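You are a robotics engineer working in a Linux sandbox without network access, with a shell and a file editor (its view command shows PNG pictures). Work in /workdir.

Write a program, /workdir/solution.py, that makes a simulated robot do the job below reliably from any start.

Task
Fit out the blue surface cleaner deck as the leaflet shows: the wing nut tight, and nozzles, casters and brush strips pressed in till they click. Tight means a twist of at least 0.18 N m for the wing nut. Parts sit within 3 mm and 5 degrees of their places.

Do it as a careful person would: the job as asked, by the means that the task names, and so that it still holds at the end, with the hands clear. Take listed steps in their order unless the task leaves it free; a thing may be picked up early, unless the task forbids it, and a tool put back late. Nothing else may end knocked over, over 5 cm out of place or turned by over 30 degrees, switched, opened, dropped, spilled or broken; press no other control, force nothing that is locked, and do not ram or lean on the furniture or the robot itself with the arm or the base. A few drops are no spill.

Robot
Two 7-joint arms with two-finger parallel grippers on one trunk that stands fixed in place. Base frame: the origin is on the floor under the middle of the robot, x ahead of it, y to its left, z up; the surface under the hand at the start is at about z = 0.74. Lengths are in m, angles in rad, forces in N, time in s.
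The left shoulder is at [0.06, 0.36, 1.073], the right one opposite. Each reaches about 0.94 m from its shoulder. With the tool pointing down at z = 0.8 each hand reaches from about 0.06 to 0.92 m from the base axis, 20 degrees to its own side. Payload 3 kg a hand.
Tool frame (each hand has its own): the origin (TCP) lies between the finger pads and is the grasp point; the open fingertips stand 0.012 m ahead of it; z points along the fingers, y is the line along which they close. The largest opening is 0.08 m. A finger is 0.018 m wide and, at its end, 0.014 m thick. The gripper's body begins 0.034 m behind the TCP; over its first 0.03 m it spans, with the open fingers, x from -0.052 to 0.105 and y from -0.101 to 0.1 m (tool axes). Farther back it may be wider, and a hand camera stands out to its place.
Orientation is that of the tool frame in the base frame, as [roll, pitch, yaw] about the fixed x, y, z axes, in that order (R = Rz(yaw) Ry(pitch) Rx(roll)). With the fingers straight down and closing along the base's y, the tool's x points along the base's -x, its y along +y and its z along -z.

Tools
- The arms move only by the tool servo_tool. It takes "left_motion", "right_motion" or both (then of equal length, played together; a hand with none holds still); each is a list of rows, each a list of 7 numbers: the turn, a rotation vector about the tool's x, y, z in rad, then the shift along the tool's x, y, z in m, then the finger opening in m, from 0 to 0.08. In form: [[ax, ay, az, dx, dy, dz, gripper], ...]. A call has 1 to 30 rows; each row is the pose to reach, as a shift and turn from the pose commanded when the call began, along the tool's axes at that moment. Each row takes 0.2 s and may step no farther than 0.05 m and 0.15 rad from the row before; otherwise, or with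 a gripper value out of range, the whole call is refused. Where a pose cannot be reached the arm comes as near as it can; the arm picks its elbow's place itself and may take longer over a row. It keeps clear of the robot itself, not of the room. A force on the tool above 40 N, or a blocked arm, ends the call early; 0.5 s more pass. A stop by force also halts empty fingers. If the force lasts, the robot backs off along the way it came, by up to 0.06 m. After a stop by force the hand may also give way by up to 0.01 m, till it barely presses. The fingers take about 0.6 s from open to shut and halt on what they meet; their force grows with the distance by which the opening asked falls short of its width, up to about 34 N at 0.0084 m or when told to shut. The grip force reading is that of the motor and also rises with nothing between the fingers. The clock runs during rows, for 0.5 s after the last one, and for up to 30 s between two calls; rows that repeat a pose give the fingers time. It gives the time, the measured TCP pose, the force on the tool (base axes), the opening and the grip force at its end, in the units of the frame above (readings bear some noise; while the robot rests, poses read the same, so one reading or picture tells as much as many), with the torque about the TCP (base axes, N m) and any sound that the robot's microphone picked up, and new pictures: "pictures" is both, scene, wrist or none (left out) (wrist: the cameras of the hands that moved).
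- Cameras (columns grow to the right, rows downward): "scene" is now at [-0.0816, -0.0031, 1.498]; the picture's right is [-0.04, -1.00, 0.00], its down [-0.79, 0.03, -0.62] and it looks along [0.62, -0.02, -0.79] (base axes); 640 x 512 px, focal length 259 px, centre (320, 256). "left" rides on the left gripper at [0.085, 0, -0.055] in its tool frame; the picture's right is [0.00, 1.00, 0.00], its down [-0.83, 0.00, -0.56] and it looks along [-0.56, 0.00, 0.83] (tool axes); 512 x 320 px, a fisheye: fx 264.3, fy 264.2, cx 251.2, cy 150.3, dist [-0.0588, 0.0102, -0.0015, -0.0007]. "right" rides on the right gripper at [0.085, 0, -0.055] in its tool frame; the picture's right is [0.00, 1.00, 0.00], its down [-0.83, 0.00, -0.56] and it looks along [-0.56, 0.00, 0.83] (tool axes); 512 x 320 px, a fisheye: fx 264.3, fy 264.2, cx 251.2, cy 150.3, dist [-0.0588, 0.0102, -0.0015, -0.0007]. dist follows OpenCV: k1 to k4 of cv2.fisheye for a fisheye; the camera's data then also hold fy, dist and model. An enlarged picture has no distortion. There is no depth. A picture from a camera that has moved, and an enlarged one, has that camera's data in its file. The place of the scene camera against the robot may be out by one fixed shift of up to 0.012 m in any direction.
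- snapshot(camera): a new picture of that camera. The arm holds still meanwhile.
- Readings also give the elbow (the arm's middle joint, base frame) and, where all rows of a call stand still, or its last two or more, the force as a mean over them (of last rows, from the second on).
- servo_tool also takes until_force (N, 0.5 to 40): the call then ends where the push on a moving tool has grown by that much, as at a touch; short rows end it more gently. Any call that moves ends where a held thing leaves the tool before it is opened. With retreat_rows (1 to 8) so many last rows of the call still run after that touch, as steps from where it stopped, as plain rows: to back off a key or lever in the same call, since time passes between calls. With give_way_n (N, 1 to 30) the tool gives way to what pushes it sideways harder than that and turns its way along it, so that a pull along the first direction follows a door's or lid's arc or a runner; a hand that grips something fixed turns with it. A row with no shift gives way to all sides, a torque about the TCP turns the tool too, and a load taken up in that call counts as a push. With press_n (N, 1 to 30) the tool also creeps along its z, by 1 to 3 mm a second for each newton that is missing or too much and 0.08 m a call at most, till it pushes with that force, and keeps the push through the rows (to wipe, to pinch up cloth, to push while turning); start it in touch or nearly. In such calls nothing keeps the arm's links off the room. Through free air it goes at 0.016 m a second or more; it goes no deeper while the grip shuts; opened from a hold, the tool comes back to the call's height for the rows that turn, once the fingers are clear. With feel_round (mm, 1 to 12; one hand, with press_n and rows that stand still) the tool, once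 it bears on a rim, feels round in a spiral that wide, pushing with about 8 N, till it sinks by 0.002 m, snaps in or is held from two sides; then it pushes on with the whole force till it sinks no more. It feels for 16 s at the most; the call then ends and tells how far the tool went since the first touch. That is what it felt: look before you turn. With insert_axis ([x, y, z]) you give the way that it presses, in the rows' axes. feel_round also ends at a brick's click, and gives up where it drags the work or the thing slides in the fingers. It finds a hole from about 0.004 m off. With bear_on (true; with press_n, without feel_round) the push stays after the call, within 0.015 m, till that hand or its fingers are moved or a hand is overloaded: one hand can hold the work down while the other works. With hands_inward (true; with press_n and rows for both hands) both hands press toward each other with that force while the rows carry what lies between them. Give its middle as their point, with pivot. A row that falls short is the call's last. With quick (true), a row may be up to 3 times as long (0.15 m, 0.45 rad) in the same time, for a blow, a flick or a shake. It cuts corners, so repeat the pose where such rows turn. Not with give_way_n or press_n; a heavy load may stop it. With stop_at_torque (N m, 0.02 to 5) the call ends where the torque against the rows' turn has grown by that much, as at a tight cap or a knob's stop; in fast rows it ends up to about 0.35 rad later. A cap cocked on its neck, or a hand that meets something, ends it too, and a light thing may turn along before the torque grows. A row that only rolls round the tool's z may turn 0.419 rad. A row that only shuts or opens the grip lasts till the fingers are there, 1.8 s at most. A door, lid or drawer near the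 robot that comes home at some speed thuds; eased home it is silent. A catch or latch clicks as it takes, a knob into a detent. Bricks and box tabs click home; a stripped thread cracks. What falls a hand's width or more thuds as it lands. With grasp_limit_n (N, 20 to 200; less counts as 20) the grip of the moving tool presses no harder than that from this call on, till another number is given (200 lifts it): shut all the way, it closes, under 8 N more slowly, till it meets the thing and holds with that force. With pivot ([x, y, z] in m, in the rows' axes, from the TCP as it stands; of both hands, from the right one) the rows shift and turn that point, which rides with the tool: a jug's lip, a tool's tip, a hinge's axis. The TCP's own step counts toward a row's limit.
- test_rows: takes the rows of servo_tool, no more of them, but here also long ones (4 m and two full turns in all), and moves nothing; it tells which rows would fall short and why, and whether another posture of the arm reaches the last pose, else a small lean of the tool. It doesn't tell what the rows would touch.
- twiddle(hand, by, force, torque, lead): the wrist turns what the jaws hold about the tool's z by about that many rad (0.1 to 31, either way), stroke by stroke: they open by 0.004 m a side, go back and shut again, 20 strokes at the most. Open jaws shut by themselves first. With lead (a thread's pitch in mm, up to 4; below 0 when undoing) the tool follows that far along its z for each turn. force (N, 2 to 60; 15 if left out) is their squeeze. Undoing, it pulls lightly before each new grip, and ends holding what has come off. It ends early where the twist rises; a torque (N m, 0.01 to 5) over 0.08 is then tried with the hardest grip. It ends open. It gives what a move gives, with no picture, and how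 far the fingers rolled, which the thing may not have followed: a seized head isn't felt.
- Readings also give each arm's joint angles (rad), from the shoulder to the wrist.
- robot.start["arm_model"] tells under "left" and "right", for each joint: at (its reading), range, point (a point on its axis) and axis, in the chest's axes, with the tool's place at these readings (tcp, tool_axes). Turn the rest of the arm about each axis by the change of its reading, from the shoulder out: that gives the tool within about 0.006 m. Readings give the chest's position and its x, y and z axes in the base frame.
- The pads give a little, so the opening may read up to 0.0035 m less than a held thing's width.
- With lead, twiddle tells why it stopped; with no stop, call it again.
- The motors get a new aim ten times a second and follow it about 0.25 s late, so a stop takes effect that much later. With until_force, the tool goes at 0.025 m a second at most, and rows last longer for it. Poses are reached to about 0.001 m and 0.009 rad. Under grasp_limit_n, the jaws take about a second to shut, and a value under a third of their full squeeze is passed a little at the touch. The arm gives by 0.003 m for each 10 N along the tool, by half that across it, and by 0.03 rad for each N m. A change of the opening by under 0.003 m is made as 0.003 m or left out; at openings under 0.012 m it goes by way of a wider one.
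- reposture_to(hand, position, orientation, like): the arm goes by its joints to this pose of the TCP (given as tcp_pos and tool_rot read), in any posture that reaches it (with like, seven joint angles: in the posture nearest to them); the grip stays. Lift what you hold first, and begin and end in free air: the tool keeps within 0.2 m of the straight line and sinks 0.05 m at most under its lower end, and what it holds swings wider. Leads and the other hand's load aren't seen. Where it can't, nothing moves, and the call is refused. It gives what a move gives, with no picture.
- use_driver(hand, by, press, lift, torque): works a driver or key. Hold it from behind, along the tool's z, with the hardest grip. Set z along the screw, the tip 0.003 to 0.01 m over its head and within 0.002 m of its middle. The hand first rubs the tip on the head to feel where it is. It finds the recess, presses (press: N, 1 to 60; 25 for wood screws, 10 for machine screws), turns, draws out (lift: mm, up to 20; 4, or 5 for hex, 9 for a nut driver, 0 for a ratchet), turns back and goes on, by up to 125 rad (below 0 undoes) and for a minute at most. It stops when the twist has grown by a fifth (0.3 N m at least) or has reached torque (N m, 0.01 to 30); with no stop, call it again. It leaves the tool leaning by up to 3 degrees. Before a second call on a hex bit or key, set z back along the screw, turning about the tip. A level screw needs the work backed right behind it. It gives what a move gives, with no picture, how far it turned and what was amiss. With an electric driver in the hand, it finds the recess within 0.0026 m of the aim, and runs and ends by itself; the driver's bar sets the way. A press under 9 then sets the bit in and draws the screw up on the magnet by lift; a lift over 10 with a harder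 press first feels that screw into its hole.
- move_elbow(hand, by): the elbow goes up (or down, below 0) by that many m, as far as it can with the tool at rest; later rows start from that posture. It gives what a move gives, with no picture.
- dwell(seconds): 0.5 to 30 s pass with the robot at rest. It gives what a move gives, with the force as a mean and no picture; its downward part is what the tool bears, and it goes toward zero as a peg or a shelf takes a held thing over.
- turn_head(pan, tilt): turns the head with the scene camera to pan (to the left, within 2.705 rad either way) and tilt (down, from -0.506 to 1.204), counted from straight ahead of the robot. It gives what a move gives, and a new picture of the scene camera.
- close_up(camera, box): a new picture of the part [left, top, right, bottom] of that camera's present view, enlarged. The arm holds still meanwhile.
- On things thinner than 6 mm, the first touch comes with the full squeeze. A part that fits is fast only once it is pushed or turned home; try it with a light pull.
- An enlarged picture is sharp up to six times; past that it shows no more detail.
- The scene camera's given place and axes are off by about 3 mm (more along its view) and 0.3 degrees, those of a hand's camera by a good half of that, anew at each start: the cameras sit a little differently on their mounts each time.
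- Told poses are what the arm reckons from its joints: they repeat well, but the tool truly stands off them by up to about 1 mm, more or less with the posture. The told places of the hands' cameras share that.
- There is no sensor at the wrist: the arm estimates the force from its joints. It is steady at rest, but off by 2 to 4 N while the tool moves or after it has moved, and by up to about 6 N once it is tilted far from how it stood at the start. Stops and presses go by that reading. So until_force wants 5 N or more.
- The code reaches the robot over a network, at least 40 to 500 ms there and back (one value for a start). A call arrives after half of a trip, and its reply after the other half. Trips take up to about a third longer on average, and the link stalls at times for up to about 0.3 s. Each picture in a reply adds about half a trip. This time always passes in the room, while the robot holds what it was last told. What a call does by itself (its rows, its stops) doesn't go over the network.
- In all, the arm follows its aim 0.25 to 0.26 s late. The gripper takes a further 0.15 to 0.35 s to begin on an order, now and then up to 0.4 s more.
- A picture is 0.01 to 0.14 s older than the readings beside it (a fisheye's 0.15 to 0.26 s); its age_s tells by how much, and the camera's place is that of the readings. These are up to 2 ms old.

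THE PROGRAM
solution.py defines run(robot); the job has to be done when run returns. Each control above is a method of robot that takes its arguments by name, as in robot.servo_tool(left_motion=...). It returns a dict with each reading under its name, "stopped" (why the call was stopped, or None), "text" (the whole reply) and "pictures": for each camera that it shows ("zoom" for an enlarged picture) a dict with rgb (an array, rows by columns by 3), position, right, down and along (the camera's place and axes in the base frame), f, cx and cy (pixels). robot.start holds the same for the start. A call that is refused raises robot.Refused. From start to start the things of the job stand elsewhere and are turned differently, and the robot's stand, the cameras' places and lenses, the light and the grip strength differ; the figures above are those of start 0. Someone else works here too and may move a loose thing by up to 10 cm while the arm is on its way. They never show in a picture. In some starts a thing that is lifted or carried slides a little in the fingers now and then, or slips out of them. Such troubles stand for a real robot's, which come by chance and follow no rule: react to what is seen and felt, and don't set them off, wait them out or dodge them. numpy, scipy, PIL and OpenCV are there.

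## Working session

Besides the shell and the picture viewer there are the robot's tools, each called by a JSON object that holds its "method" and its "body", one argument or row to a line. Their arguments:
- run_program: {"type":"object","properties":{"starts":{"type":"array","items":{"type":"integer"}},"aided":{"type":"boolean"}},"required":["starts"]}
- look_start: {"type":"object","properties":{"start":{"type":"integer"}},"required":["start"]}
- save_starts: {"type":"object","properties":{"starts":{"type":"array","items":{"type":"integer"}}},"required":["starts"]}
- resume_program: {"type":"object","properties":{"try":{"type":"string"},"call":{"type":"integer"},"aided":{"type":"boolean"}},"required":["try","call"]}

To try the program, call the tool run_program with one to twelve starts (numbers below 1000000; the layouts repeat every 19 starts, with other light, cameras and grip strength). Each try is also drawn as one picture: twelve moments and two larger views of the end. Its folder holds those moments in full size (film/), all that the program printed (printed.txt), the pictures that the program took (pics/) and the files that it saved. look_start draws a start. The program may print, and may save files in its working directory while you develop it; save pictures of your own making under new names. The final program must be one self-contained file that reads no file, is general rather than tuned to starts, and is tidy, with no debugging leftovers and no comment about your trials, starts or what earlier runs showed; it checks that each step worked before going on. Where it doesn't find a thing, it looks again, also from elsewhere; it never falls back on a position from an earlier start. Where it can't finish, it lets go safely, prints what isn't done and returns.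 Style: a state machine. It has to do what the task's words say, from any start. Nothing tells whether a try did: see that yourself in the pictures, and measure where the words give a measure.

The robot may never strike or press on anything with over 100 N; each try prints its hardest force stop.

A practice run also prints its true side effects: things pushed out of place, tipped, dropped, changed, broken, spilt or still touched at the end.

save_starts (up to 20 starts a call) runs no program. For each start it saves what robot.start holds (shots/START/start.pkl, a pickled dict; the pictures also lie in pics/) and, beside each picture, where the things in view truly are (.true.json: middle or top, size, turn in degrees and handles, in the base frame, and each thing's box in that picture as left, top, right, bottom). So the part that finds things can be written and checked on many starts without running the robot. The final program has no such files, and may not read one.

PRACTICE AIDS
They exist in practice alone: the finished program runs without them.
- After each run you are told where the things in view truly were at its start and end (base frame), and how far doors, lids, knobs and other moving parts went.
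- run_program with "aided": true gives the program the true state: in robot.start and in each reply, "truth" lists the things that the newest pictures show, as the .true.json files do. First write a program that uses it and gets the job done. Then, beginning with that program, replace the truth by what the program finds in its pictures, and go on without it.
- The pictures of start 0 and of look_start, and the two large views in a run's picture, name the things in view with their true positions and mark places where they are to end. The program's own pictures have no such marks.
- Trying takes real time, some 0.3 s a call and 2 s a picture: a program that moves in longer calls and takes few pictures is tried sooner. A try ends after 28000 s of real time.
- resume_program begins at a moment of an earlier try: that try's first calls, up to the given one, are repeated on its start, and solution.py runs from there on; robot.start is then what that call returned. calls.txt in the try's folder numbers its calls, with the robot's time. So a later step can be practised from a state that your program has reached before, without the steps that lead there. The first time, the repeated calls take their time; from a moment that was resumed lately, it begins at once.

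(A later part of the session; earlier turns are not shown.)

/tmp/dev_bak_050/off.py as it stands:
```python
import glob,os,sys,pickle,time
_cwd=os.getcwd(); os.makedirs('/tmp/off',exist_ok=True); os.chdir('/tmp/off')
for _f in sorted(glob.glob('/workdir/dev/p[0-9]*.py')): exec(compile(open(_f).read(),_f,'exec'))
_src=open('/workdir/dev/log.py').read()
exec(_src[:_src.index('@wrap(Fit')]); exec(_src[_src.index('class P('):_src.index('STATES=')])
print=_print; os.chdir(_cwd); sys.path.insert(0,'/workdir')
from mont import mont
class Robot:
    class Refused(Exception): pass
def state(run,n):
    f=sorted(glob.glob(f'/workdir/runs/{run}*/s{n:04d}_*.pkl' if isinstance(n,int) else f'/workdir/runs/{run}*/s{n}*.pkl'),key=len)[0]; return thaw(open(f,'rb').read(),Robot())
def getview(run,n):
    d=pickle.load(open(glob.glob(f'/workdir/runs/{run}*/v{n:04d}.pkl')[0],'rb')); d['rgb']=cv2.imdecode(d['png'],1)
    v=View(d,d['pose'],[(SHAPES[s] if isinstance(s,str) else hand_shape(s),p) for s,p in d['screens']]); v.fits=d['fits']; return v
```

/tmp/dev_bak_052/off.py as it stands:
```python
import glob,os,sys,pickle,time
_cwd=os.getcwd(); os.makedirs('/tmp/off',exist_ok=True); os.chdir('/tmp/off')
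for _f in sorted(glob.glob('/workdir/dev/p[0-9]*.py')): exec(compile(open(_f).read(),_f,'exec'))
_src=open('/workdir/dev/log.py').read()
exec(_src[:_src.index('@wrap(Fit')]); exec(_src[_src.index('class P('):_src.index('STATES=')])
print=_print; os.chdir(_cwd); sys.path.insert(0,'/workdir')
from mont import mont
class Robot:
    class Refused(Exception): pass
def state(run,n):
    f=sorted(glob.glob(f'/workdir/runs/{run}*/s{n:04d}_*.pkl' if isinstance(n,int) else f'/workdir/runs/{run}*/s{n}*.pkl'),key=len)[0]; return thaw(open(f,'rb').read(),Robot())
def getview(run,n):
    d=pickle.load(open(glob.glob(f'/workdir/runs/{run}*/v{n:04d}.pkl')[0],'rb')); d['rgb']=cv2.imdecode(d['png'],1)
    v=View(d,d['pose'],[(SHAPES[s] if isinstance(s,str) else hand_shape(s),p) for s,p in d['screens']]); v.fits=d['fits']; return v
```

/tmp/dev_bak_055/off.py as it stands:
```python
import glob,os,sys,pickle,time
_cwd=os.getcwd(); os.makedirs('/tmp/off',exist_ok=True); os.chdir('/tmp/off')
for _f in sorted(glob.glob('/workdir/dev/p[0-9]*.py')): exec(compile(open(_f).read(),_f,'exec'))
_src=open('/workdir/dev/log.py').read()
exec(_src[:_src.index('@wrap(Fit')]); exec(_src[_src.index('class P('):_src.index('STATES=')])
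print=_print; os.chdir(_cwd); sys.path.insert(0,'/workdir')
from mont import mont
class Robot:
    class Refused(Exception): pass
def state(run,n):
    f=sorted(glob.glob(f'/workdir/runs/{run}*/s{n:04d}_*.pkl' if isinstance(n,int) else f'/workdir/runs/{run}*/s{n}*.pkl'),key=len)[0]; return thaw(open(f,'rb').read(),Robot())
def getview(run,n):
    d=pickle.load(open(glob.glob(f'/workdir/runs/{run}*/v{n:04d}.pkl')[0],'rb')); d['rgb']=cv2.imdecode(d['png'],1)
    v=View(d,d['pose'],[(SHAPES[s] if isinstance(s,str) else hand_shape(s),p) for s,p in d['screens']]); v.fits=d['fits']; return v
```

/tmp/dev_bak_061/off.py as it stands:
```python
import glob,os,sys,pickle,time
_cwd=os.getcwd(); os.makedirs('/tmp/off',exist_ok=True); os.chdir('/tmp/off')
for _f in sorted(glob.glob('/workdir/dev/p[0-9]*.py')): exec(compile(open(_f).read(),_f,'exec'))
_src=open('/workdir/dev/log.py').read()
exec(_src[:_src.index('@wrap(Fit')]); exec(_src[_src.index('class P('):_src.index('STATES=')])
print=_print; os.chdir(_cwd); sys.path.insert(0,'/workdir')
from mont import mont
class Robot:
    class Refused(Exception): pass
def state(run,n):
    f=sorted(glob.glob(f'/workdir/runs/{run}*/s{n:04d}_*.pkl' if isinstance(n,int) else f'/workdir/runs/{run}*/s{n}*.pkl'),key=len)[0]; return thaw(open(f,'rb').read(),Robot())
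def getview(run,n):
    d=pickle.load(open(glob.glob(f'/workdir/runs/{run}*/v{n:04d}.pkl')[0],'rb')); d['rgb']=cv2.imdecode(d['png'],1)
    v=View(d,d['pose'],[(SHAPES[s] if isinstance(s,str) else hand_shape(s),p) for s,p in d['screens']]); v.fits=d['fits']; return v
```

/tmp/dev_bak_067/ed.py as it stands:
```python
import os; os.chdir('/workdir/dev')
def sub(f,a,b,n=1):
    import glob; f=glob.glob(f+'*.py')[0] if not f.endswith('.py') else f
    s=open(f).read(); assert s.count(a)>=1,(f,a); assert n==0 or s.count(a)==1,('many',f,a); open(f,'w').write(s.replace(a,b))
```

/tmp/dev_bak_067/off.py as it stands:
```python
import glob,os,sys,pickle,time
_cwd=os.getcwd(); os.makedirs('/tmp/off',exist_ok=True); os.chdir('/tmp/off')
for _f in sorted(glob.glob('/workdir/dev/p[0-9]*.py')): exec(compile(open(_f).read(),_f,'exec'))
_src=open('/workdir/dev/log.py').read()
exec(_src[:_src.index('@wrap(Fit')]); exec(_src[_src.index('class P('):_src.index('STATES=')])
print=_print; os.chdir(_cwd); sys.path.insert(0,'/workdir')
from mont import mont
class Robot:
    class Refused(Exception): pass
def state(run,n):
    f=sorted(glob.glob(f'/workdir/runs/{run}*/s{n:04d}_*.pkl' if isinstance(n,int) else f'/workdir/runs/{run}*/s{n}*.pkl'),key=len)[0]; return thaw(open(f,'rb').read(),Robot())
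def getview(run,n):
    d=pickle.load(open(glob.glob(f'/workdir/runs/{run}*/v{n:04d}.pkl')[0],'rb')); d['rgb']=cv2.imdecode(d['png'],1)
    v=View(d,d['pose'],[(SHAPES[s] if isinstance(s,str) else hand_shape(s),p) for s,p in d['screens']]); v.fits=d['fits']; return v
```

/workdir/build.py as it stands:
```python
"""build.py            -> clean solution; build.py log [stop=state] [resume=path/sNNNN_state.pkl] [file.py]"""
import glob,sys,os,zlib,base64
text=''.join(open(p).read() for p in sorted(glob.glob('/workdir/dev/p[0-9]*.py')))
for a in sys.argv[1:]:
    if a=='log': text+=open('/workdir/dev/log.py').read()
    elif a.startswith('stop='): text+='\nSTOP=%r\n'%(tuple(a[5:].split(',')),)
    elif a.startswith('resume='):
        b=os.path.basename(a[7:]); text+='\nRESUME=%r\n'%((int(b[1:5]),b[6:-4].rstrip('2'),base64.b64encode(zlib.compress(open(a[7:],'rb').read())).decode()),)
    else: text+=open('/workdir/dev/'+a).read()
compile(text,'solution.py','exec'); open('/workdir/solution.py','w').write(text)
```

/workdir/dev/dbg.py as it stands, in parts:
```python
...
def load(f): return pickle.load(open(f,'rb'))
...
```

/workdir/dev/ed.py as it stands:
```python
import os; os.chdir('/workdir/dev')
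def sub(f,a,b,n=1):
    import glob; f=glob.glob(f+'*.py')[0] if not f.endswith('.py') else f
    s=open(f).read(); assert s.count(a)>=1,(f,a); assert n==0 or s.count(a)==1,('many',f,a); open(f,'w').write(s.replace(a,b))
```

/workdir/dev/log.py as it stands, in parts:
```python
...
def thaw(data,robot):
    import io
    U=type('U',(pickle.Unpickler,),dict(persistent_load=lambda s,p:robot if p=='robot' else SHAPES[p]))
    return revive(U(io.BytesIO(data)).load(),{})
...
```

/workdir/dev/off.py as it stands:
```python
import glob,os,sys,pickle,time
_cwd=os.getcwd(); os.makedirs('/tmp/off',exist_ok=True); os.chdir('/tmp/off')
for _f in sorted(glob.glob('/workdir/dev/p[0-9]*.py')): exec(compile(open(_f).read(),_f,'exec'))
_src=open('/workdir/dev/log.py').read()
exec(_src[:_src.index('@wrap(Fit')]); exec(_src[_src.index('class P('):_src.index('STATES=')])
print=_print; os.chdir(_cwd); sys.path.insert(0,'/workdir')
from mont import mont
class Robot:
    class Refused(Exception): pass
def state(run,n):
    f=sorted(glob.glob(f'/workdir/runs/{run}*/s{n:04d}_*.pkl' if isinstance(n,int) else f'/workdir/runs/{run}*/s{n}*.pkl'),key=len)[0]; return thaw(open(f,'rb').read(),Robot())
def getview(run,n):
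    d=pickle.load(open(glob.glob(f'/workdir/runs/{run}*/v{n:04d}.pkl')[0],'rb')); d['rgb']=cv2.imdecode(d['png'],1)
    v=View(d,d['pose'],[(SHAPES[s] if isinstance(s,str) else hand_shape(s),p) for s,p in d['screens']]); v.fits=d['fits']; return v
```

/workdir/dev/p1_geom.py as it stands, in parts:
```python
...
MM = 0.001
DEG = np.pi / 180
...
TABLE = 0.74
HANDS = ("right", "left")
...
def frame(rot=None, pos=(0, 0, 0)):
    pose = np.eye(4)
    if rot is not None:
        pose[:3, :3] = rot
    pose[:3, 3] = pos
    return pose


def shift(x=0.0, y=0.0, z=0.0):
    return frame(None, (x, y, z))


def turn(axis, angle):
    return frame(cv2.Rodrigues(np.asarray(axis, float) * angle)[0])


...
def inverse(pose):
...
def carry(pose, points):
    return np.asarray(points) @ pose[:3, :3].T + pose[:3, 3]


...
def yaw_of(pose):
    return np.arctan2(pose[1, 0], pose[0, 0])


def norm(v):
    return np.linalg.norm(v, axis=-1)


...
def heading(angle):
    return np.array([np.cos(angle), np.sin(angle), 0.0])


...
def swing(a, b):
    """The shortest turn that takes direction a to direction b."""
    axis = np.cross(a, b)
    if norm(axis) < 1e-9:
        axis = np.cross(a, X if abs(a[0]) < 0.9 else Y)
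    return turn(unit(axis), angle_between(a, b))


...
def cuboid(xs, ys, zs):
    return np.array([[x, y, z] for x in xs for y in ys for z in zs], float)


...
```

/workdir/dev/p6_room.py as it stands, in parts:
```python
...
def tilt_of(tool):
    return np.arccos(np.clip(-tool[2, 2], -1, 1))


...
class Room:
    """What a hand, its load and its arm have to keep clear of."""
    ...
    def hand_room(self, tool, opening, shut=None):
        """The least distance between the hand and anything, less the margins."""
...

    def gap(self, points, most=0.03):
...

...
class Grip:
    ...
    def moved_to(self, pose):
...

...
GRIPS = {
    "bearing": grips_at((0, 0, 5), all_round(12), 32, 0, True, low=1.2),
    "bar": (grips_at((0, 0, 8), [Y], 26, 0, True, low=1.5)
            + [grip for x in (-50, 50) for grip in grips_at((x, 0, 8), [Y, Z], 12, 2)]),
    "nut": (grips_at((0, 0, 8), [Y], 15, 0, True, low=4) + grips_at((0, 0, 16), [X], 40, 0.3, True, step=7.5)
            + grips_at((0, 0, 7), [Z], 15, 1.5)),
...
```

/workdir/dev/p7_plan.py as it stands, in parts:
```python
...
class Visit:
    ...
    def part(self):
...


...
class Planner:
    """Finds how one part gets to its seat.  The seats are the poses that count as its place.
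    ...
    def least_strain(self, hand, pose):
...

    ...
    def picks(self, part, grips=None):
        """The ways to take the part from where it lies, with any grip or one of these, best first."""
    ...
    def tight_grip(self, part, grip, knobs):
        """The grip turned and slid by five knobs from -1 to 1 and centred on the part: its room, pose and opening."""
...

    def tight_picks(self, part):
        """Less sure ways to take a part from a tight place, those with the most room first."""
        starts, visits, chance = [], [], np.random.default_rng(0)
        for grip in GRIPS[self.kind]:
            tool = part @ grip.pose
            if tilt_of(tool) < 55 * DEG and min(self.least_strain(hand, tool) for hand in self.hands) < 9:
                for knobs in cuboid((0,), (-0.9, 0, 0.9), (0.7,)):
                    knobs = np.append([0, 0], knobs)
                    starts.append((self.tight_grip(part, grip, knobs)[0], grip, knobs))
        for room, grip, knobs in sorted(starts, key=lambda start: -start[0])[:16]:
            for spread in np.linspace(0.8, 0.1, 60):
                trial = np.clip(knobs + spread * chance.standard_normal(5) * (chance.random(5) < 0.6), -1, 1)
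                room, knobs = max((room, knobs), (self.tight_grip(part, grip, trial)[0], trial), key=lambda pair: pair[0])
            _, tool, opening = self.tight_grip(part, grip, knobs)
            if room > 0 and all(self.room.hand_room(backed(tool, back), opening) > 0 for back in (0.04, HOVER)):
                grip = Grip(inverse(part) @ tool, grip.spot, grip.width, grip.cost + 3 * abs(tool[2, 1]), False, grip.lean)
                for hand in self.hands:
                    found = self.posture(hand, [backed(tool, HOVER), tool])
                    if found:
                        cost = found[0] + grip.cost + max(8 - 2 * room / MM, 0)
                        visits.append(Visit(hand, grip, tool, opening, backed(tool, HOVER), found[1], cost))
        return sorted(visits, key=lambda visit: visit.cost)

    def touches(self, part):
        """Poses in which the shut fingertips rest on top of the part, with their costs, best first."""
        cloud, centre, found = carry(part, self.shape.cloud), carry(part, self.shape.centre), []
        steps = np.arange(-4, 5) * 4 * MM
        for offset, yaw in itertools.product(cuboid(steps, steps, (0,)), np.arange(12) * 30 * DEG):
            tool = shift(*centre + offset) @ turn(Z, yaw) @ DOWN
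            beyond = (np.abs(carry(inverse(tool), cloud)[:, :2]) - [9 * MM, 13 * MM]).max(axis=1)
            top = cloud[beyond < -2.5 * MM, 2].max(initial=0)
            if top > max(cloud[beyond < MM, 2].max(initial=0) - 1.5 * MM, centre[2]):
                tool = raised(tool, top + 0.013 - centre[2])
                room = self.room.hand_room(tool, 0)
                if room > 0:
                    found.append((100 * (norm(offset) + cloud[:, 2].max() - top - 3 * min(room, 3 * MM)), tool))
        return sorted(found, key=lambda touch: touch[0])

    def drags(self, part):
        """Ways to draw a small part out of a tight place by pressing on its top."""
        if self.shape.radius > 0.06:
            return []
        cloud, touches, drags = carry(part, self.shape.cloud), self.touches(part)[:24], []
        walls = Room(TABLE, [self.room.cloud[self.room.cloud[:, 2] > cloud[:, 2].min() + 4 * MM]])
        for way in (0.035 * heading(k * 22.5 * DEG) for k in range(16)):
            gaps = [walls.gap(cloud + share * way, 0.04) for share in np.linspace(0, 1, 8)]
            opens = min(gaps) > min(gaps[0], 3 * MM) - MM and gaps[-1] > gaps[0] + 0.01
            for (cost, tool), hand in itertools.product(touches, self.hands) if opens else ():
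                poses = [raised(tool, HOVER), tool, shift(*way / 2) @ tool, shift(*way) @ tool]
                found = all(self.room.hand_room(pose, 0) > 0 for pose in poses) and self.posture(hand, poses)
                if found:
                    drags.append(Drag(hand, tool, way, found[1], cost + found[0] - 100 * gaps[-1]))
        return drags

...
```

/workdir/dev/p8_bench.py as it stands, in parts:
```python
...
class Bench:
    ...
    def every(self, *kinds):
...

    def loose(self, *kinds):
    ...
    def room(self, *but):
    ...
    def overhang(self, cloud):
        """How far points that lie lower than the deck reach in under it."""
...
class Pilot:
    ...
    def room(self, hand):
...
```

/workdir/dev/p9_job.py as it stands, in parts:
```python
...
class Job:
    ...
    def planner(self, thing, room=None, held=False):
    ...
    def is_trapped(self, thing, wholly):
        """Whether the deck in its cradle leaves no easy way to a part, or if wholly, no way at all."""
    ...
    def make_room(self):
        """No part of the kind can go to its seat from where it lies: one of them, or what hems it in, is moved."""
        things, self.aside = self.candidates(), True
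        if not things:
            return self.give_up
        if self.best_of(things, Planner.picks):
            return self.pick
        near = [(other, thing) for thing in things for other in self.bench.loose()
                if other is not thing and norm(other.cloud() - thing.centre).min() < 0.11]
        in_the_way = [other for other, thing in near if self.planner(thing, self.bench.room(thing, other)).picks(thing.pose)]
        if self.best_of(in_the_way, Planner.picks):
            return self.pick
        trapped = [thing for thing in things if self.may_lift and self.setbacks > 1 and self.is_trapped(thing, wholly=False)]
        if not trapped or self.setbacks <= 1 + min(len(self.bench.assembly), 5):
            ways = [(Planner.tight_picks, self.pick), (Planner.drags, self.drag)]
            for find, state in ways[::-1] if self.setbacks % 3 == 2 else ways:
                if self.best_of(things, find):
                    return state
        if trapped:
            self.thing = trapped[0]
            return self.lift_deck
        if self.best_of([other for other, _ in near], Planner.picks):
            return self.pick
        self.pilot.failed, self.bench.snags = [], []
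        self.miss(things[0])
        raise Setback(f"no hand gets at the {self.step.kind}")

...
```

```bash
cd /workdir; cat > /tmp/t3.py <<'E'
exec(open('/workdir/dev/off.py').read())
j=state('062_start526','0098_choose'); j.rig.clicked=False
b=j.bench
nut=b.loose('nut')[0]; nut.pose=pickle.load(open('/tmp/nutpose.pkl','rb'))
pl=j.planner(nut); part=nut.pose
cloud, touches = carry(part, pl.shape.cloud), pl.touches(part)[:24]
print([(round(c,2),round(yaw_of(t)/DEG),round(pl.room.hand_room(t,0)/MM,1)) for c,t in touches])
walls = Room(TABLE, [pl.room.cloud[pl.room.cloud[:, 2] > cloud[:, 2].min() + 4 * MM]])
for k in range(16):
    way=0.035*heading(k*22.5*DEG)
    gaps = [walls.gap(cloud + share * way, 0.04) for share in np.linspace(0, 1, 8)]
    print(k*22.5,np.round(np.array(gaps)/MM), max(min(pl.room.hand_room(shift(*s*way)@t,0) for s in (0,.5,1)) for c,t in touches)/MM)
for grip in GRIPS['nut']:
    tool=part@grip.pose
    if tilt_of(tool)<40*DEG:
        print(round(grip.width/MM),round(tilt_of(tool)/DEG),round(yaw_of(tool)/DEG),[round(pl.least_strain(h,tool),1) for h in HANDS],round(max(pl.tight_grip(part,grip,np.append([0,0],k))[0] for k in cuboid((0,), (-0.9, 0, 0.9), (0.7,)))/MM,1))
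E
python /tmp/t3.py
```

```text
[(np.float64(-0.82), 180, np.float64(2.8)), (np.float64(-0.48), 180, np.float64(4.6)), (np.float64(-0.48), 180, np.float64(4.4)), (np.float64(-0.31), 180, np.float64(3.6)), (np.float64(-0.31), 180, np.float64(4.6)), (np.float64(-0.08), 180, np.float64(5.3)), (np.float64(-0.08), 180, np.float64(4.6)), (np.float64(-0.04), 180, np.float64(1.5)), (np.float64(0.01), 180, np.float64(5.8)), (np.float64(0.01), 180, np.float64(4.7)), (np.float64(0.02), 180, np.float64(4.6)), (np.float64(0.02), 180, np.float64(3.3)), (np.float64(0.04), 180, np.float64(1.8)), (np.float64(0.06), 180, np.float64(1.2)), (np.float64(0.18), 180, np.float64(2.4)), (np.float64(0.23), 180, np.float64(5.2)), (np.float64(0.25), 180, np.float64(4.6)), (np.float64(0.32), 180, np.float64(6.3)), (np.float64(0.32), 180, np.float64(3.7)), (np.float64(0.38), 180, np.float64(0.7)), (np.float64(0.39), 180, np.float64(5.8)), (np.float64(0.39), 180, np.float64(3.8)), (np.float64(0.39), 180, np.float64(3.7)), (np.float64(0.4), 180, np.float64(7.7))]
0.0 [25. 20. 15. 10.  5.  1.  1.  1.] -7.843290567398072
22.5 [25. 21. 17. 13.  8.  3.  0.  0.] -5.673796981573105
45.0 [25. 22. 19. 14. 10.  7.  4.  2.] 0.9148808941245078
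67.5 [25. 24. 21. 18. 17. 15. 13. 11.] 0.5182850919663905
90.0 [25. 26. 25. 24. 24. 25. 24. 24.] -6.655779778957367
112.5 [25. 28. 28. 27. 23. 19. 16. 13.] -9.163991659879684
135.0 [25. 29. 30. 25. 20. 15. 10.  6.] -9.162799566984177
157.5 [25. 30. 31. 26. 22. 17. 13.  8.] -6.62263959646225
180.0 [25. 30. 31. 26. 21. 16. 12.  7.] 0.6373565457761287
202.5 [25. 29. 33. 29. 25. 22. 19. 17.] 4.638884104788303
225.0 [25. 28. 32. 34. 32. 31. 31. 28.] 6.333020403981209
247.5 [25. 27. 28. 31. 34. 37. 34. 30.] 7.720175087451935
270.0 [25. 25. 25. 26. 27. 30. 32. 34.] 7.720175087451935
292.5 [25. 23. 21. 20. 20. 20. 20. 21.] 7.720175087451935
315.0 [25. 21. 17. 14. 12. 10.  9.  8.] 7.720175087451935
337.5 [25. 20. 16. 11.  6.  3.  1.  1.] 3.6536742746829987
40 33 161 [np.float64(0.1), np.float64(1.0)] -1000.0
40 33 -19 [np.float64(0.1), np.float64(1.0)] -1000.0
40 27 158 [np.float64(0.0), np.float64(1.4)] -1000.0
40 27 -22 [np.float64(0.0), np.float64(1.4)] -1000.0
40 22 156 [np.float64(0.0), np.float64(inf)] -1000.0
40 22 -24 [np.float64(0.0), np.float64(inf)] -1000.0
40 18 154 [np.float64(0.1), np.float64(inf)] -1000.0
40 18 -26 [np.float64(0.1), np.float64(inf)] -1000.0
40 16 152 [np.float64(0.2), np.float64(inf)] -1000.0
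40 16 -28 [np.float64(0.2), np.float64(inf)] -1000.0
40 18 150 [np.float64(0.4), np.float64(inf)] -1000.0
40 18 -30 [np.float64(0.4), np.float64(inf)] -1000.0
40 22 148 [np.float64(inf), np.float64(inf)] -1000.0
40 22 -32 [np.float64(inf), np.float64(inf)] -1000.0
40 28 145 [np.float64(inf), np.float64(inf)] -1000.0
40 28 -35 [np.float64(inf), np.float64(inf)] -1000.0
40 34 143 [np.float64(inf), np.float64(inf)] -1000.0
40 34 -37 [np.float64(inf), np.float64(inf)] -1000.0
15 29 -118 [np.float64(0.1), np.float64(inf)] -23.6
15 29 62 [np.float64(0.1), np.float64(inf)] -23.6
15 14 -118 [np.float64(0.0), np.float64(inf)] -23.2
15 14 62 [np.float64(0.5), np.float64(inf)] -23.2
15 1 -118 [np.float64(0.0), np.float64(inf)] -13.9
15 1 62 [np.float64(1.5), np.float64(inf)] -13.9
15 16 -118 [np.float64(0.3), np.float64(inf)] -15.0
15 16 62 [np.float64(inf), np.float64(inf)] -15.0
15 31 -118 [np.float64(inf), np.float64(inf)] -24.8
15 31 62 [np.float64(inf), np.float64(inf)] -24.8
```

```bash
cd /workdir/dev; cat > /tmp/e1.py <<'E'
from ed import *
sub('p7','''    def tight_picks(self, part):
        """Less sure ways to take a part from a tight place, those with the most room first."""
        starts, visits, chance = [], [], np.random.default_rng(0)
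        for grip in GRIPS[self.kind]:
''','''    def tight_picks(self, part, grips=None):
        """Less sure ways to take a part from a tight place, those with the most room first."""
        starts, visits, chance = [], [], np.random.default_rng(0)
        for grip in GRIPS[self.kind] if grips is None else grips:
''')
sub('p7','''    def touches(self, part):
''','''    def level_picks(self, part):
        """Tight picks of a part that lies askew, in which the fingers close level all the same."""
        grips = []
        for grip in GRIPS[self.kind]:
            across = (part @ grip.pose)[:3, 1]
            if 0.08 < abs(across[2]) < 0.45 and not grip.lean:
                level = frame(swing(across, across * [1, 1, 0])[:3, :3]) @ part @ grip.pose
                grips.append(grip.moved_to(inverse(part) @ level))
        return self.tight_picks(part, grips)

    def touches(self, part):
''')
sub('p7','''        for way in (0.035 * heading(k * 22.5 * DEG) for k in range(16)):
            gaps = [walls.gap(cloud + share * way, 0.04) for share in np.linspace(0, 1, 8)]
            opens = min(gaps) > min(gaps[0], 3 * MM) - MM and gaps[-1] > gaps[0] + 0.01
''','''        for way in (0.035 * heading(k * 22.5 * DEG) for k in range(16)):
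            gaps = [walls.gap(cloud + share * way, 0.05) for share in np.linspace(0, 1, 8)]
            opens = min(gaps) > min(gaps[0], 3 * MM) - MM and gaps[-1] > min(gaps[0] + 0.01, 0.02)
''')
sub('p9','''            for find, state in ways[::-1] if self.setbacks % 3 == 2 else ways:
''','''            for find, state in (ways[::-1] if self.setbacks % 3 == 2 else ways) + [(Planner.level_picks, self.pick)]:
''')
E
python /tmp/e1.py; grep -n -A8 "^def swing\|^def frame" p1_geom.py; grep -n -A40 "def anyhow" p3_more.py; grep -n -A22 "def free_spots" p8_bench.py
```

```text
31:def frame(rot=None, pos=(0, 0, 0)):
32-    pose = np.eye(4)
33-    if rot is not None:
34-        pose[:3, :3] = rot
35-    pose[:3, 3] = pos
36-    return pose
37-
38-
39-def shift(x=0.0, y=0.0, z=0.0):
--
90:def swing(a, b):
91-    """The shortest turn that takes direction a to direction b."""
92-    axis = np.cross(a, b)
93-    if norm(axis) < 1e-9:
94-        axis = np.cross(a, X if abs(a[0]) < 0.9 else Y)
95-    return turn(unit(axis), angle_between(a, b))
96-
97-
98-def gap_between(a, b):
206:    def anyhow(self, views, strange, possible):
207-        """The best fit of the thing in any possible pose to views from several sides."""
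208-        shape, guesses, fits = self.shape, self.tumble(views, strange), []
209-        if guesses and shape.radius < 0.06:
210-            middle, steps = carry(guesses[0], shape.paint.mean(axis=0)), self.grain * np.arange(-1.5, 2) * 1.3
211-            poses = [turn_about(middle, rotvec) @ guesses[0] for rotvec in Rotation.random(2500, 0).as_rotvec()]
212-            poses = self.ranked(views, poses, cuboid(steps, steps, steps), 1.5 * self.grain, False)
213-            guesses = guesses[:30] + list(itertools.islice(filter(possible, poses), 70))
214-        leeway = [0.3 if shape.radius < 0.06 else 0.1] * 3 + [4 * MM] * 3
215-        for count, reaches in ((100, (4, 2.5, 1.5)), (30, (4, 2.5, 1.5)), (12, (2.5, 1.5, 1))):
216-            fits = [Fit(shape, guess, views, leeway, reaches) for guess in guesses[:count]]
217-            for fit in fits:
218-                paint = np.median([self.paint_share(fit.pose, view)[0] for view in views])
219-                fit.merit = fit.score * min(0.4 + paint, 1) * np.sqrt(fit.seen)
220-            fits = sorted((fit for fit in fits if possible(fit.pose)), key=lambda fit: -fit.merit)
221-            guesses = [fit.pose for fit in fits]
222-        return fits[0] if fits else None
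223-
224-    def spill(self, pose, view):
225-        """How much of the thing's surroundings has its colour too."""
226-        around = view.outline(self.shape, pose, 3 * self.grain) & ~view.outline(self.shape, pose, self.grain)
227-        around &= ~view.covered(self.shape)
228-        return view.masks[self.colour][around].sum() / max(around.sum(), 1)
229-
230-    def along_curve(self, fit, view):
231-        """A strip's edges fit nearly as well when it is slid along its curve; its paint tells where it ends."""
232-        def worth(fit):
233-            return fit.merit + fit.seen + self.paint_share(fit.pose, view)[0] - self.spill(fit.pose, view)
234-
235-        if self.shape is not SHAPES["strip"] or abs(fit.pose[2, 2]) < 0.99:
236-            return fit
237-        slid = (self.settle(fit.pose @ turn(Z, along / STRIP_RADIUS), [view], 6 * MM) for along in range(-72, 73, 6))
238-        best = max(slid, key=worth)
239-        return best if worth(best) > worth(fit) + 0.08 else fit
240-
241-
242-LOOKS = {kind: Looks(kind, *rest) for kind, *rest in (
243-    ("bearing", "red", (0, 0, 9), (25, 600), [[-Z]], 2, 0.38, 0),
244-    ("caster", "red", (5, 0, 31), (150, 3000), [[Y, -Y], [None, X, -X]], 2.5, 0.39),
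245-    ("nozzle", "green", (0, 0, 7), (50, 1000), [[X], [None, Z, X - Z / 2]], 2, 0.39),
246-    ("nut", "brass", (0, 0, 9), (25, 900), [[Y, Y + X / 3, Y - X / 3], [-Z, Z]], 2, 0.39),
301:    def free_spots(self, hand, away):
302-        """Places on the bench, among the things that were found on it, the roomiest and handiest first."""
303-        hull = ConvexHull(self.footprint)
304-        grid = cuboid(*(np.arange(low, high, 0.01) for low, high in zip(hull.min_bound, hull.max_bound)), (TABLE,))
305-        grid = grid[(grid[:, :2] @ hull.equations[:, :2].T + hull.equations[:, 2]).max(axis=1) < -0.015]
306-        room = np.min([cKDTree(thing.cloud()[:, :2]).query(grid[:, :2])[0] - 0.02 * (thing.kind in ("deck", "leaflet"))
307-                       for thing in self.things + [Thing("deck", self.cradle.pose)]], axis=0)
308-        merit = (np.minimum(room, 0.08) - 0.08 * norm(grid - [0.5, 0.15 * self.rig.arms[hand].side, TABLE])
309-                 + np.minimum(norm(grid - away), 0.1))
310-        spots = []
311-        for spot in grid[np.argsort(-merit)]:
312-            if len(spots) < 80 and all(norm(spot - other) > (0.05 if len(spots) < 16 else 0.025) for other in spots):
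313-                spots.append(spot)
314-        return spots
315-
316-
317-# ---------------------------------------------------------------- getting about
318-
319-GATE = TABLE + 0.24
320-
321-
322-class Pilot:
323-    """Takes a hand and its load from place to place, clear of everything.Traceback (most recent call last):
  File "/tmp/e1.py", line 1, in <module>
    from ed import *
ModuleNotFoundError: No module named 'ed'
```

```bash
cd /workdir/dev; PYTHONPATH=. python /tmp/e1.py; cd ..; cat > /tmp/t4.py <<'E'
exec(open('/workdir/dev/off.py').read())
j=state('062_start526','0098_choose'); j.rig.clicked=False
b=j.bench
nut=b.loose('nut')[0]; nut.pose=pickle.load(open('/tmp/nutpose.pkl','rb'))
pl=j.planner(nut); part=nut.pose
for f in ('level_picks','drags'):
    t=time.time(); r=getattr(pl,f)(part); print(f,len(r),round(time.time()-t,1))
d=min(r,key=lambda d:d.cost); print(d.way,d.hand,d.cost)
p2=shift(*d.way)@part
for f in ('picks','tight_picks','level_picks','drags'):
    t=time.time(); r=getattr(pl,f)(p2); print(f,len(r),round(time.time()-t,1))
E
python /tmp/t4.py
cat > /tmp/mc.py <<'E'
exec(open('/workdir/dev/off.py').read())
seed=int(sys.argv[1]); T=float(sys.argv[2]); rng=np.random.default_rng(seed)
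runs=sys.argv[3:]
def rests(shape):
    h=ConvexHull(shape.cloud); c=shape.centre; out=[]
    for eq,s in zip(h.equations,h.simplices):
        n=eq[:3]; q=c-n*(c@n+eq[3]); a,b_,c_=shape.cloud[s]
        w=np.linalg.lstsq(np.column_stack([b_-a,c_-a]),q-a,rcond=None)[0]
        if w.min()>-0.05 and w.sum()<1.05: out.append((n,norm(np.cross(b_-a,c_-a))))
    return out
js=[]
for run in runs:
    fs=sorted(glob.glob(f'/workdir/runs/{run}/s*_choose.pkl'))
    for f in fs:
        j=thaw(open(f,'rb').read(),Robot()); j.rig.clicked=False
        if j.step and j.step.kind in('nut','nozzle','caster') and j.bench.loose(j.step.kind) and not j.bench.holder and not any(k.step.kind==j.step.kind and r==run for r,k in js): js.append((run,j))
t0=time.time(); cnt={}
while time.time()-t0<T:
    run,j=js[rng.integers(len(js))]; b=j.bench; th=b.loose(j.step.kind)[0]; old=th.pose
    R=rests(th.shape); w=np.array([a for n,a in R])**0.5; n=R[rng.choice(len(R),p=w/w.sum())][0]
    p=turn(Z,rng.uniform(0,7))@swing(n,-Z)
    a=rng.uniform(0,7); c=b.middle+heading(a)*rng.uniform(0.15,0.3)
    p=shift(*c[:2]-carry(p,th.shape.centre)[:2],TABLE-carry(p,th.shape.cloud)[:,2].min())@p
    th.pose=p
    L=[l for l in b.every('leaflet')]
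    ok=b.room(th).gap(th.cloud())>1*MM and all(not(carry(inverse(l.pose),th.centre)[0]>0 and abs(carry(inverse(l.pose),th.centre)[1])<0.21) for l in L) and all(np.abs(carry(inverse(k.pose),th.centre)[:2]/np.abs(k.shape.corners[:,:2]).max(0)).max()>1 for k in b.every('block'))
    if ok:
        pl=j.planner(th); res='none'
        for f in ('picks','tight_picks','drags','level_picks'):
            if getattr(pl,f)(p): res=f;break
        if res=='none':
            near=[o for o in b.loose() if o is not th and norm(o.cloud()-th.centre).min()<0.11]
            if near and (j.planner(th,b.room(th,*near)).picks(p)): res='neighbour'
            elif j.is_trapped(th,False): res='lift'
        cnt[(th.kind,res)]=cnt.get((th.kind,res),0)+1
        if res=='none':
            print(run,th.kind,np.round(th.centre-b.middle,3),round(b.overhang(th.cloud()),3),round(b.room(th).gap(th.cloud()),3),len(pl.touches(p)),flush=True)
            pickle.dump((run,th.kind,p),open(f'/tmp/mc_{seed}_{sum(cnt.values())}.pkl','wb'))
    th.pose=old
print(sorted(cnt.items()))
E
(OMP_NUM_THREADS=1 python /tmp/mc.py 1 200 062_start526 064_start511 > /tmp/mc1.txt 2>&1 &) ; OMP_NUM_THREADS=1 python /tmp/mc.py 2 200 062_start527 064_start512 064_start514 > /tmp/mc2.txt 2>&1; sleep 15; cat /tmp/mc1.txt /tmp/mc2.txt
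```

```text
level_picks 13 6.6
drags 94 6.7
[-0.    -0.035  0.   ] right -4.221063716237676
picks 0 0.1
tight_picks 11 5.4
level_picks 16 6.7
drags 56 5.5
[(('caster', 'drags'), 1), (('caster', 'picks'), 3), (('caster', 'tight_picks'), 3), (('nozzle', 'picks'), 8), (('nozzle', 'tight_picks'), 6), (('nut', 'drags'), 3), (('nut', 'level_picks'), 1), (('nut', 'picks'), 7), (('nut', 'tight_picks'), 6)]
[(('caster', 'drags'), 1), (('caster', 'lift'), 1), (('caster', 'picks'), 4), (('caster', 'tight_picks'), 2), (('nozzle', 'drags'), 4), (('nozzle', 'lift'), 1), (('nozzle', 'picks'), 4), (('nozzle', 'tight_picks'), 3), (('nut', 'drags'), 1), (('nut', 'level_picks'), 1), (('nut', 'picks'), 5)]
```

```bash
cd /workdir; cp -r dev /tmp/dev_bak_068; python build.py; python -m pyflakes solution.py 2>&1 | head; python -c "import solution"; wc -l solution.py
```

```text
python3.13: No module named pyflakes
2832 solution.py
```

{"method": "run_program", "body": {
  "starts": [1001,1006,1007,1008,1009,1010]
}}

```text
start 1001: the program ran to its end; ended at 1693 s after 729 calls; force stops 0; side effects: none; picture: runs/068_start1001/film.png
truly, at the start (base frame, m): ball bearing middle [0.623, -0.448, 0.744], turned -123.0 degrees; spray bar middle [0.58, -0.395, 0.749], turned 0.0 degrees; wing nut middle [0.738, -0.12, 0.747], turned 104.0 degrees; cleaner nozzle middle [0.565, -0.187, 0.75], turned -88.0 degrees; cleaner nozzle middle [0.4, -0.21, 0.75], turned 151.0 degrees; stem caster middle [0.512, -0.464, 0.753], turned 63.0 degrees; stem caster middle [0.507, -0.362, 0.753], turned 89.0 degrees; stem caster middle [0.776, -0.27, 0.753], turned 19.0 degrees; stem caster middle [0.42, -0.301, 0.753], turned -137.0 degrees; brush strip middle [0.53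, 0.166, 0.758], turned 2.0 degrees; brush strip middle [0.56, 0.238, 0.758], turned 0.0 degrees; brush strip middle [0.523, 0.316, 0.758], turned 14.0 degrees; brush strip middle [0.634, 0.418, 0.758], turned 178.0 degrees; cleaner deck middle [0.565, -0.02, 0.79], turned -90.0 degrees; parts block middle [0.595, -0.275, 0.751], turned -90.0 degrees; leaflet middle [0.878, 0.06, 0.873], turned -89.0 degrees
truly, at the end (base frame, m): ball bearing middle [0.566, -0.02, 0.796], turned -27.0 degrees; spray bar middle [0.566, -0.02, 0.81], turned 90.0 degrees; wing nut middle [0.566, -0.02, 0.827], turned 16.0 degrees; cleaner nozzle middle [0.566, 0.072, 0.821], turned -62.0 degrees; cleaner nozzle middle [0.566, -0.112, 0.82], turned 90.0 degrees; stem caster middle [0.448, -0.142, 0.82], turned -90.0 degrees; stem caster middle [0.448, 0.093, 0.82], turned -89.0 degrees; stem caster middle [0.683, -0.142, 0.82], turned -89.0 degrees; stem caster middle [0.683, 0.093, 0.82], turned -90.0 degrees; brush strip middle [0.455, -0.02, 0.827], turned 90.0 degrees; brush strip middle [0.566, -0.131, 0.827], turned 180.0 degrees; brush strip middle [0.566, 0.091, 0.827], turned 0.0 degrees; brush strip middle [0.676, -0.02, 0.827], turned -90.0 degrees; pressure knob middle [0.59, 0.68, 0.825], turned -90.0 degrees; ceramic plunger middle [0.251, -0.94, 0.76], turned -180.0 degrees; new piston middle [0.53, 0.515, 0.772], turned -90.0 degrees
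seat: the bearing has slipped out of the right hand
bearing fitted
bar fitted
nut fitted
pick: the nozzle is not where it was
nozzle fitted
nozzle fitted
caster fitted
caster fitted
caster fitted
caster fitted
strip fitted
strip fitted
strip fitted
strip fitted
all parts are fitted

start 1006: the program ran to its end; ended at 1239 s after 645 calls; force stops 0; side effects: none; picture: runs/068_start1006/film.png
truly, at the start (base frame, m): ball bearing middle [0.298, -0.003, 0.744], turned -107.0 degrees; spray bar middle [0.555, -0.465, 0.749], turned -83.0 degrees; wing nut middle [0.298, -0.314, 0.747], turned 174.0 degrees; cleaner nozzle middle [0.286, -0.245, 0.75], turned 0.0 degrees; cleaner nozzle middle [0.314, -0.185, 0.75], turned -167.0 degrees; stem caster middle [0.707, -0.344, 0.753], turned -31.0 degrees; stem caster middle [0.383, -0.231, 0.776], turned 28.0 degrees; stem caster middle [0.449, -0.362, 0.753], turned 92.0 degrees; stem caster middle [0.703, -0.253, 0.753], turned -20.0 degrees; brush strip middle [0.449, 0.17, 0.758], turned 6.0 degrees; brush strip middle [0.417, 0.244, 0.758], turned 2.0 degrees; brush strip middle [0.555, 0.33, 0.758], turned -2.0 degrees; brush strip middle [0.458, 0.42, 0.758], turned -7.0 degrees; parts block middle [0.486, -0.247, 0.751], turned -92.0 degrees; cleaner deck middle [0.465, -0.02, 0.79], turned -90.0 degrees; new piston middle [0.43, 0.515, 0.772], turned -90.0 degrees
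truly, at the end (base frame, m): ball bearing middle [0.466, -0.02, 0.796], turned 43.0 degrees; spray bar middle [0.465, -0.02, 0.81], turned 90.0 degrees; wing nut middle [0.465, -0.02, 0.827], turned 76.0 degrees; cleaner nozzle middle [0.465, 0.072, 0.82], turned -179.0 degrees; cleaner nozzle middle [0.466, -0.112, 0.82], turned -164.0 degrees; stem caster middle [0.583, 0.093, 0.82], turned -90.0 degrees; stem caster middle [0.583, -0.142, 0.82], turned -89.0 degrees; stem caster middle [0.348, -0.142, 0.82], turned -90.0 degrees; stem caster middle [0.348, 0.093, 0.82], turned -90.0 degrees; brush strip middle [0.355, -0.02, 0.827], turned 91.0 degrees; brush strip middle [0.465, -0.13, 0.827], turned -179.0 degrees; brush strip middle [0.576, -0.02, 0.827], turned -90.0 degrees; brush strip middle [0.465, 0.091, 0.827], turned 0.0 degrees; pressure knob middle [0.49, 0.68, 0.825], turned -90.0 degrees; new piston middle [0.43, 0.515, 0.772], turned -90.0 degrees; piston collar middle [0.43, 0.515, 0.747], turned -90.0 degrees
bearing fitted
bar fitted
nut fitted
nozzle fitted
nozzle fitted
caster fitted
caster fitted
caster fitted
caster fitted
seat: the strip did not go home
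seat: the strip has slid in the fingers
seat: the strip did not go home
seat: the strip did not go home
strip fitted
seat: the strip has slipped out of the left hand
strip fitted
strip fitted
strip fitted
all parts are fitted

start 1007: the program ran to its end; ended at 1492 s after 701 calls; force stops 0; side effects: none; picture: runs/068_start1007/film.png
truly, at the start (base frame, m): ball bearing middle [0.351, -0.114, 0.744], turned 125.0 degrees; spray bar middle [0.569, -0.439, 0.749], turned 0.0 degrees; wing nut middle [0.401, -0.32, 0.747], turned -104.0 degrees; cleaner nozzle middle [0.668, -0.521, 0.75], turned 29.0 degrees; cleaner nozzle middle [0.344, -0.249, 0.75], turned 151.0 degrees; stem caster middle [0.699, -0.168, 0.753], turned 82.0 degrees; stem caster middle [0.4, -0.412, 0.753], turned -102.0 degrees; stem caster middle [0.564, -0.251, 0.753], turned -111.0 degrees; stem caster middle [0.536, -0.506, 0.753], turned -33.0 degrees; brush strip middle [0.415, 0.113, 0.758], turned -3.0 degrees; brush strip middle [0.514, 0.182, 0.758], turned -3.0 degrees; brush strip middle [0.51, 0.238, 0.758], turned 0.0 degrees; brush strip middle [0.526, 0.368, 0.758], turned -3.0 degrees; parts block middle [0.545, -0.325, 0.751], turned -90.0 degrees; cleaner deck middle [0.515, -0.07, 0.79], turned -90.0 degrees
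truly, at the end (base frame, m): ball bearing middle [0.515, -0.07, 0.796], turned 160.0 degrees; spray bar middle [0.516, -0.07, 0.81], turned 90.0 degrees; wing nut middle [0.515, -0.07, 0.827], turned 36.0 degrees; cleaner nozzle middle [0.516, 0.022, 0.82], turned 121.0 degrees; cleaner nozzle middle [0.516, -0.162, 0.82], turned -104.0 degrees; stem caster middle [0.398, -0.193, 0.82], turned -90.0 degrees; stem caster middle [0.633, 0.042, 0.82], turned -90.0 degrees; stem caster middle [0.398, 0.042, 0.82], turned -90.0 degrees; stem caster middle [0.633, -0.192, 0.82], turned -89.0 degrees; brush strip middle [0.405, -0.07, 0.827], turned 91.0 degrees; brush strip middle [0.626, -0.07, 0.827], turned -90.0 degrees; brush strip middle [0.515, -0.181, 0.827], turned -180.0 degrees; brush strip middle [0.515, 0.04, 0.827], turned -1.0 degrees; pressure knob middle [0.54, 0.63, 0.825], turned -90.0 degrees; scrap tray middle [0.51, 0.83, 0.753], turned -90.0 degrees; new piston middle [0.48, 0.465, 0.772], turned -90.0 degrees
seat: the bearing has slipped out of the left hand
bearing fitted
bar fitted
nut fitted
nozzle fitted
nozzle fitted
hand_over: the caster has slipped out of the right hand
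pick: the caster has slipped out of the right hand
caster fitted
caster fitted
caster fitted
caster fitted
strip fitted
pick: the strip is not where it was
strip fitted
strip fitted
strip fitted
all parts are fitted

start 1008: the program ran to its end; ended at 1490 s after 707 calls; force stops 0; side effects: none; picture: runs/068_start1008/film.png
truly, at the start (base frame, m): ball bearing middle [0.356, -0.334, 0.744], turned -69.0 degrees; spray bar middle [0.552, -0.438, 0.749], turned -160.0 degrees; wing nut middle [0.324, -0.455, 0.747], turned 77.0 degrees; cleaner nozzle middle [0.415, -0.423, 0.75], turned -177.0 degrees; cleaner nozzle middle [0.291, -0.288, 0.75], turned -30.0 degrees; stem caster middle [0.671, -0.199, 0.753], turned -35.0 degrees; stem caster middle [0.732, -0.295, 0.753], turned 112.0 degrees; stem caster middle [0.382, -0.189, 0.753], turned 91.0 degrees; stem caster middle [0.27, -0.182, 0.753], turned 23.0 degrees; brush strip middle [0.398, 0.415, 0.758], turned 1.0 degrees; brush strip middle [0.469, 0.21, 0.758], turned 176.0 degrees; brush strip middle [0.46, 0.288, 0.758], turned 0.0 degrees; brush strip middle [0.46, 0.338, 0.758], turned 0.0 degrees; leaflet middle [0.749, 0.08, 0.873], turned -99.0 degrees; parts block middle [0.495, -0.275, 0.751], turned -90.0 degrees; cleaner deck middle [0.465, -0.02, 0.79], turned -90.0 degrees
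truly, at the end (base frame, m): ball bearing middle [0.466, -0.02, 0.796], turned -73.0 degrees; spray bar middle [0.466, -0.02, 0.81], turned -90.0 degrees; wing nut middle [0.466, -0.02, 0.827], turned 16.0 degrees; cleaner nozzle middle [0.466, -0.112, 0.82], turned -150.0 degrees; cleaner nozzle middle [0.466, 0.072, 0.82], turned -151.0 degrees; stem caster middle [0.348, 0.093, 0.82], turned -90.0 degrees; stem caster middle [0.583, 0.093, 0.82], turned -90.0 degrees; stem caster middle [0.348, -0.142, 0.82], turned -90.0 degrees; stem caster middle [0.583, -0.142, 0.82], turned -90.0 degrees; brush strip middle [0.466, -0.13, 0.827], turned -179.0 degrees; brush strip middle [0.355, -0.02, 0.827], turned 90.0 degrees; brush strip middle [0.576, -0.02, 0.827], turned -90.0 degrees; brush strip middle [0.466, 0.091, 0.827], turned -1.0 degrees; pressure knob middle [0.49, 0.68, 0.825], turned -90.0 degrees; new piston middle [0.43, 0.515, 0.772], turned -90.0 degrees; piston collar middle [0.43, 0.515, 0.747], turned -90.0 degrees
pick: the fingers did not get hold of the bearing
pick: the right hand did not get where it was sent
bearing fitted
pick: the bar is not where it was
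bar fitted
pick: the nut lies otherwise than it seemed
pick: the nut lies otherwise than it seemed
pick: the nut lies otherwise than it seemed
pick: the right hand did not get where it was sent
hand_over: the nut has slipped out of the right hand
nut fitted
nozzle fitted
nozzle fitted
caster fitted
caster fitted
caster fitted
caster fitted
strip fitted
strip fitted
strip fitted
pick: the strip lies otherwise than it seemed
strip fitted
all parts are fitted

start 1009: the program ran to its end; ended at 1224 s after 602 calls; force stops 0; side effects: none; picture: runs/068_start1009/film.png
truly, at the start (base frame, m): ball bearing middle [0.384, -0.469, 0.744], turned -155.0 degrees; spray bar middle [0.606, -0.514, 0.749], turned -3.0 degrees; wing nut middle [0.455, -0.545, 0.747], turned -137.0 degrees; cleaner nozzle middle [0.341, -0.197, 0.75], turned -36.0 degrees; cleaner nozzle middle [0.607, -0.57, 0.75], turned 116.0 degrees; stem caster middle [0.54, -0.286, 0.753], turned 82.0 degrees; stem caster middle [0.696, -0.258, 0.753], turned 163.0 degrees; stem caster middle [0.341, -0.332, 0.753], turned -123.0 degrees; stem caster middle [0.7, -0.351, 0.753], turned -60.0 degrees; brush strip middle [0.442, 0.067, 0.758], turned 8.0 degrees; brush strip middle [0.51, 0.138, 0.758], turned 0.0 degrees; brush strip middle [0.534, 0.214, 0.758], turned -1.0 degrees; brush strip middle [0.46, 0.296, 0.758], turned -165.0 degrees; parts block middle [0.545, -0.375, 0.751], turned -90.0 degrees; cleaner deck middle [0.515, -0.12, 0.79], turned -90.0 degrees
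truly, at the end (base frame, m): ball bearing middle [0.516, -0.12, 0.796], turned -152.0 degrees; spray bar middle [0.516, -0.12, 0.81], turned 90.0 degrees; wing nut middle [0.515, -0.12, 0.827], turned 83.0 degrees; cleaner nozzle middle [0.516, -0.028, 0.821], turned -55.0 degrees; cleaner nozzle middle [0.516, -0.212, 0.82], turned 91.0 degrees; stem caster middle [0.398, -0.243, 0.82], turned -90.0 degrees; stem caster middle [0.633, -0.242, 0.82], turned -90.0 degrees; stem caster middle [0.398, -0.008, 0.82], turned -90.0 degrees; stem caster middle [0.633, -0.008, 0.82], turned -90.0 degrees; brush strip middle [0.405, -0.12, 0.827], turned 91.0 degrees; brush strip middle [0.626, -0.12, 0.827], turned -91.0 degrees; brush strip middle [0.515, -0.01, 0.827], turned 0.0 degrees; brush strip middle [0.515, -0.231, 0.827], turned -180.0 degrees; pressure knob middle [0.54, 0.58, 0.825], turned -90.0 degrees; scrap tray middle [0.51, 0.78, 0.753], turned -90.0 degrees; new piston middle [0.48, 0.415, 0.772], turned -90.0 degrees
bearing fitted
bar fitted
nut fitted
nozzle fitted
pick: the right arm finds no clear way
nozzle fitted
caster fitted
caster fitted
caster fitted
caster fitted
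strip fitted
strip fitted
strip fitted
strip fitted
all parts are fitted

start 1010: the program ran to its end; ended at 1443 s after 661 calls; force stops 0; side effects: none; picture: runs/068_start1010/film.png
truly, at the start (base frame, m): ball bearing middle [0.733, -0.293, 0.744], turned -24.0 degrees; spray bar middle [0.58, -0.495, 0.749], turned 0.0 degrees; wing nut middle [0.453, -0.435, 0.747], turned 105.0 degrees; cleaner nozzle middle [0.475, -0.378, 0.75], turned -148.0 degrees; cleaner nozzle middle [0.502, -0.449, 0.75], turned 41.0 degrees; stem caster middle [0.456, -0.296, 0.753], turned -1.0 degrees; stem caster middle [0.411, -0.316, 0.753], turned 157.0 degrees; stem caster middle [0.381, -0.425, 0.753], turned -135.0 degrees; stem caster middle [0.495, -0.558, 0.753], turned 154.0 degrees; brush strip middle [0.557, 0.061, 0.758], turned -4.0 degrees; brush strip middle [0.544, 0.131, 0.758], turned 1.0 degrees; brush strip middle [0.59, 0.203, 0.758], turned 6.0 degrees; brush strip middle [0.483, 0.307, 0.758], turned -163.0 degrees; cleaner deck middle [0.565, -0.12, 0.79], turned -90.0 degrees; parts block middle [0.595, -0.375, 0.751], turned -90.0 degrees; leaflet middle [0.878, -0.098, 0.873], turned -87.0 degrees
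truly, at the end (base frame, m): ball bearing middle [0.565, -0.12, 0.796], turned 21.0 degrees; spray bar middle [0.565, -0.12, 0.81], turned 90.0 degrees; wing nut middle [0.565, -0.12, 0.827], turned 71.0 degrees; cleaner nozzle middle [0.565, -0.212, 0.82], turned -89.0 degrees; cleaner nozzle middle [0.564, -0.028, 0.82], turned 161.0 degrees; stem caster middle [0.447, -0.007, 0.82], turned -89.0 degrees; stem caster middle [0.682, -0.242, 0.82], turned -90.0 degrees; stem caster middle [0.447, -0.242, 0.82], turned -90.0 degrees; stem caster middle [0.682, -0.007, 0.82], turned -90.0 degrees; brush strip middle [0.454, -0.12, 0.827], turned 90.0 degrees; brush strip middle [0.675, -0.12, 0.827], turned -91.0 degrees; brush strip middle [0.565, -0.231, 0.827], turned 180.0 degrees; brush strip middle [0.565, -0.009, 0.827], turned 0.0 degrees; pressure knob middle [0.59, 0.58, 0.825], turned -90.0 degrees; scrap tray middle [0.56, 0.78, 0.753], turned -90.0 degrees
bearing fitted
pick: the bar is not where it was
seat: the bar has slipped out of the right hand
bar fitted
nut fitted
nozzle fitted
nozzle fitted
caster fitted
pick: the caster is not where it was
caster fitted
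caster fitted
pick: the right arm finds no clear way
caster fitted
strip fitted
strip fitted
strip fitted
strip fitted
all parts are fitted
```

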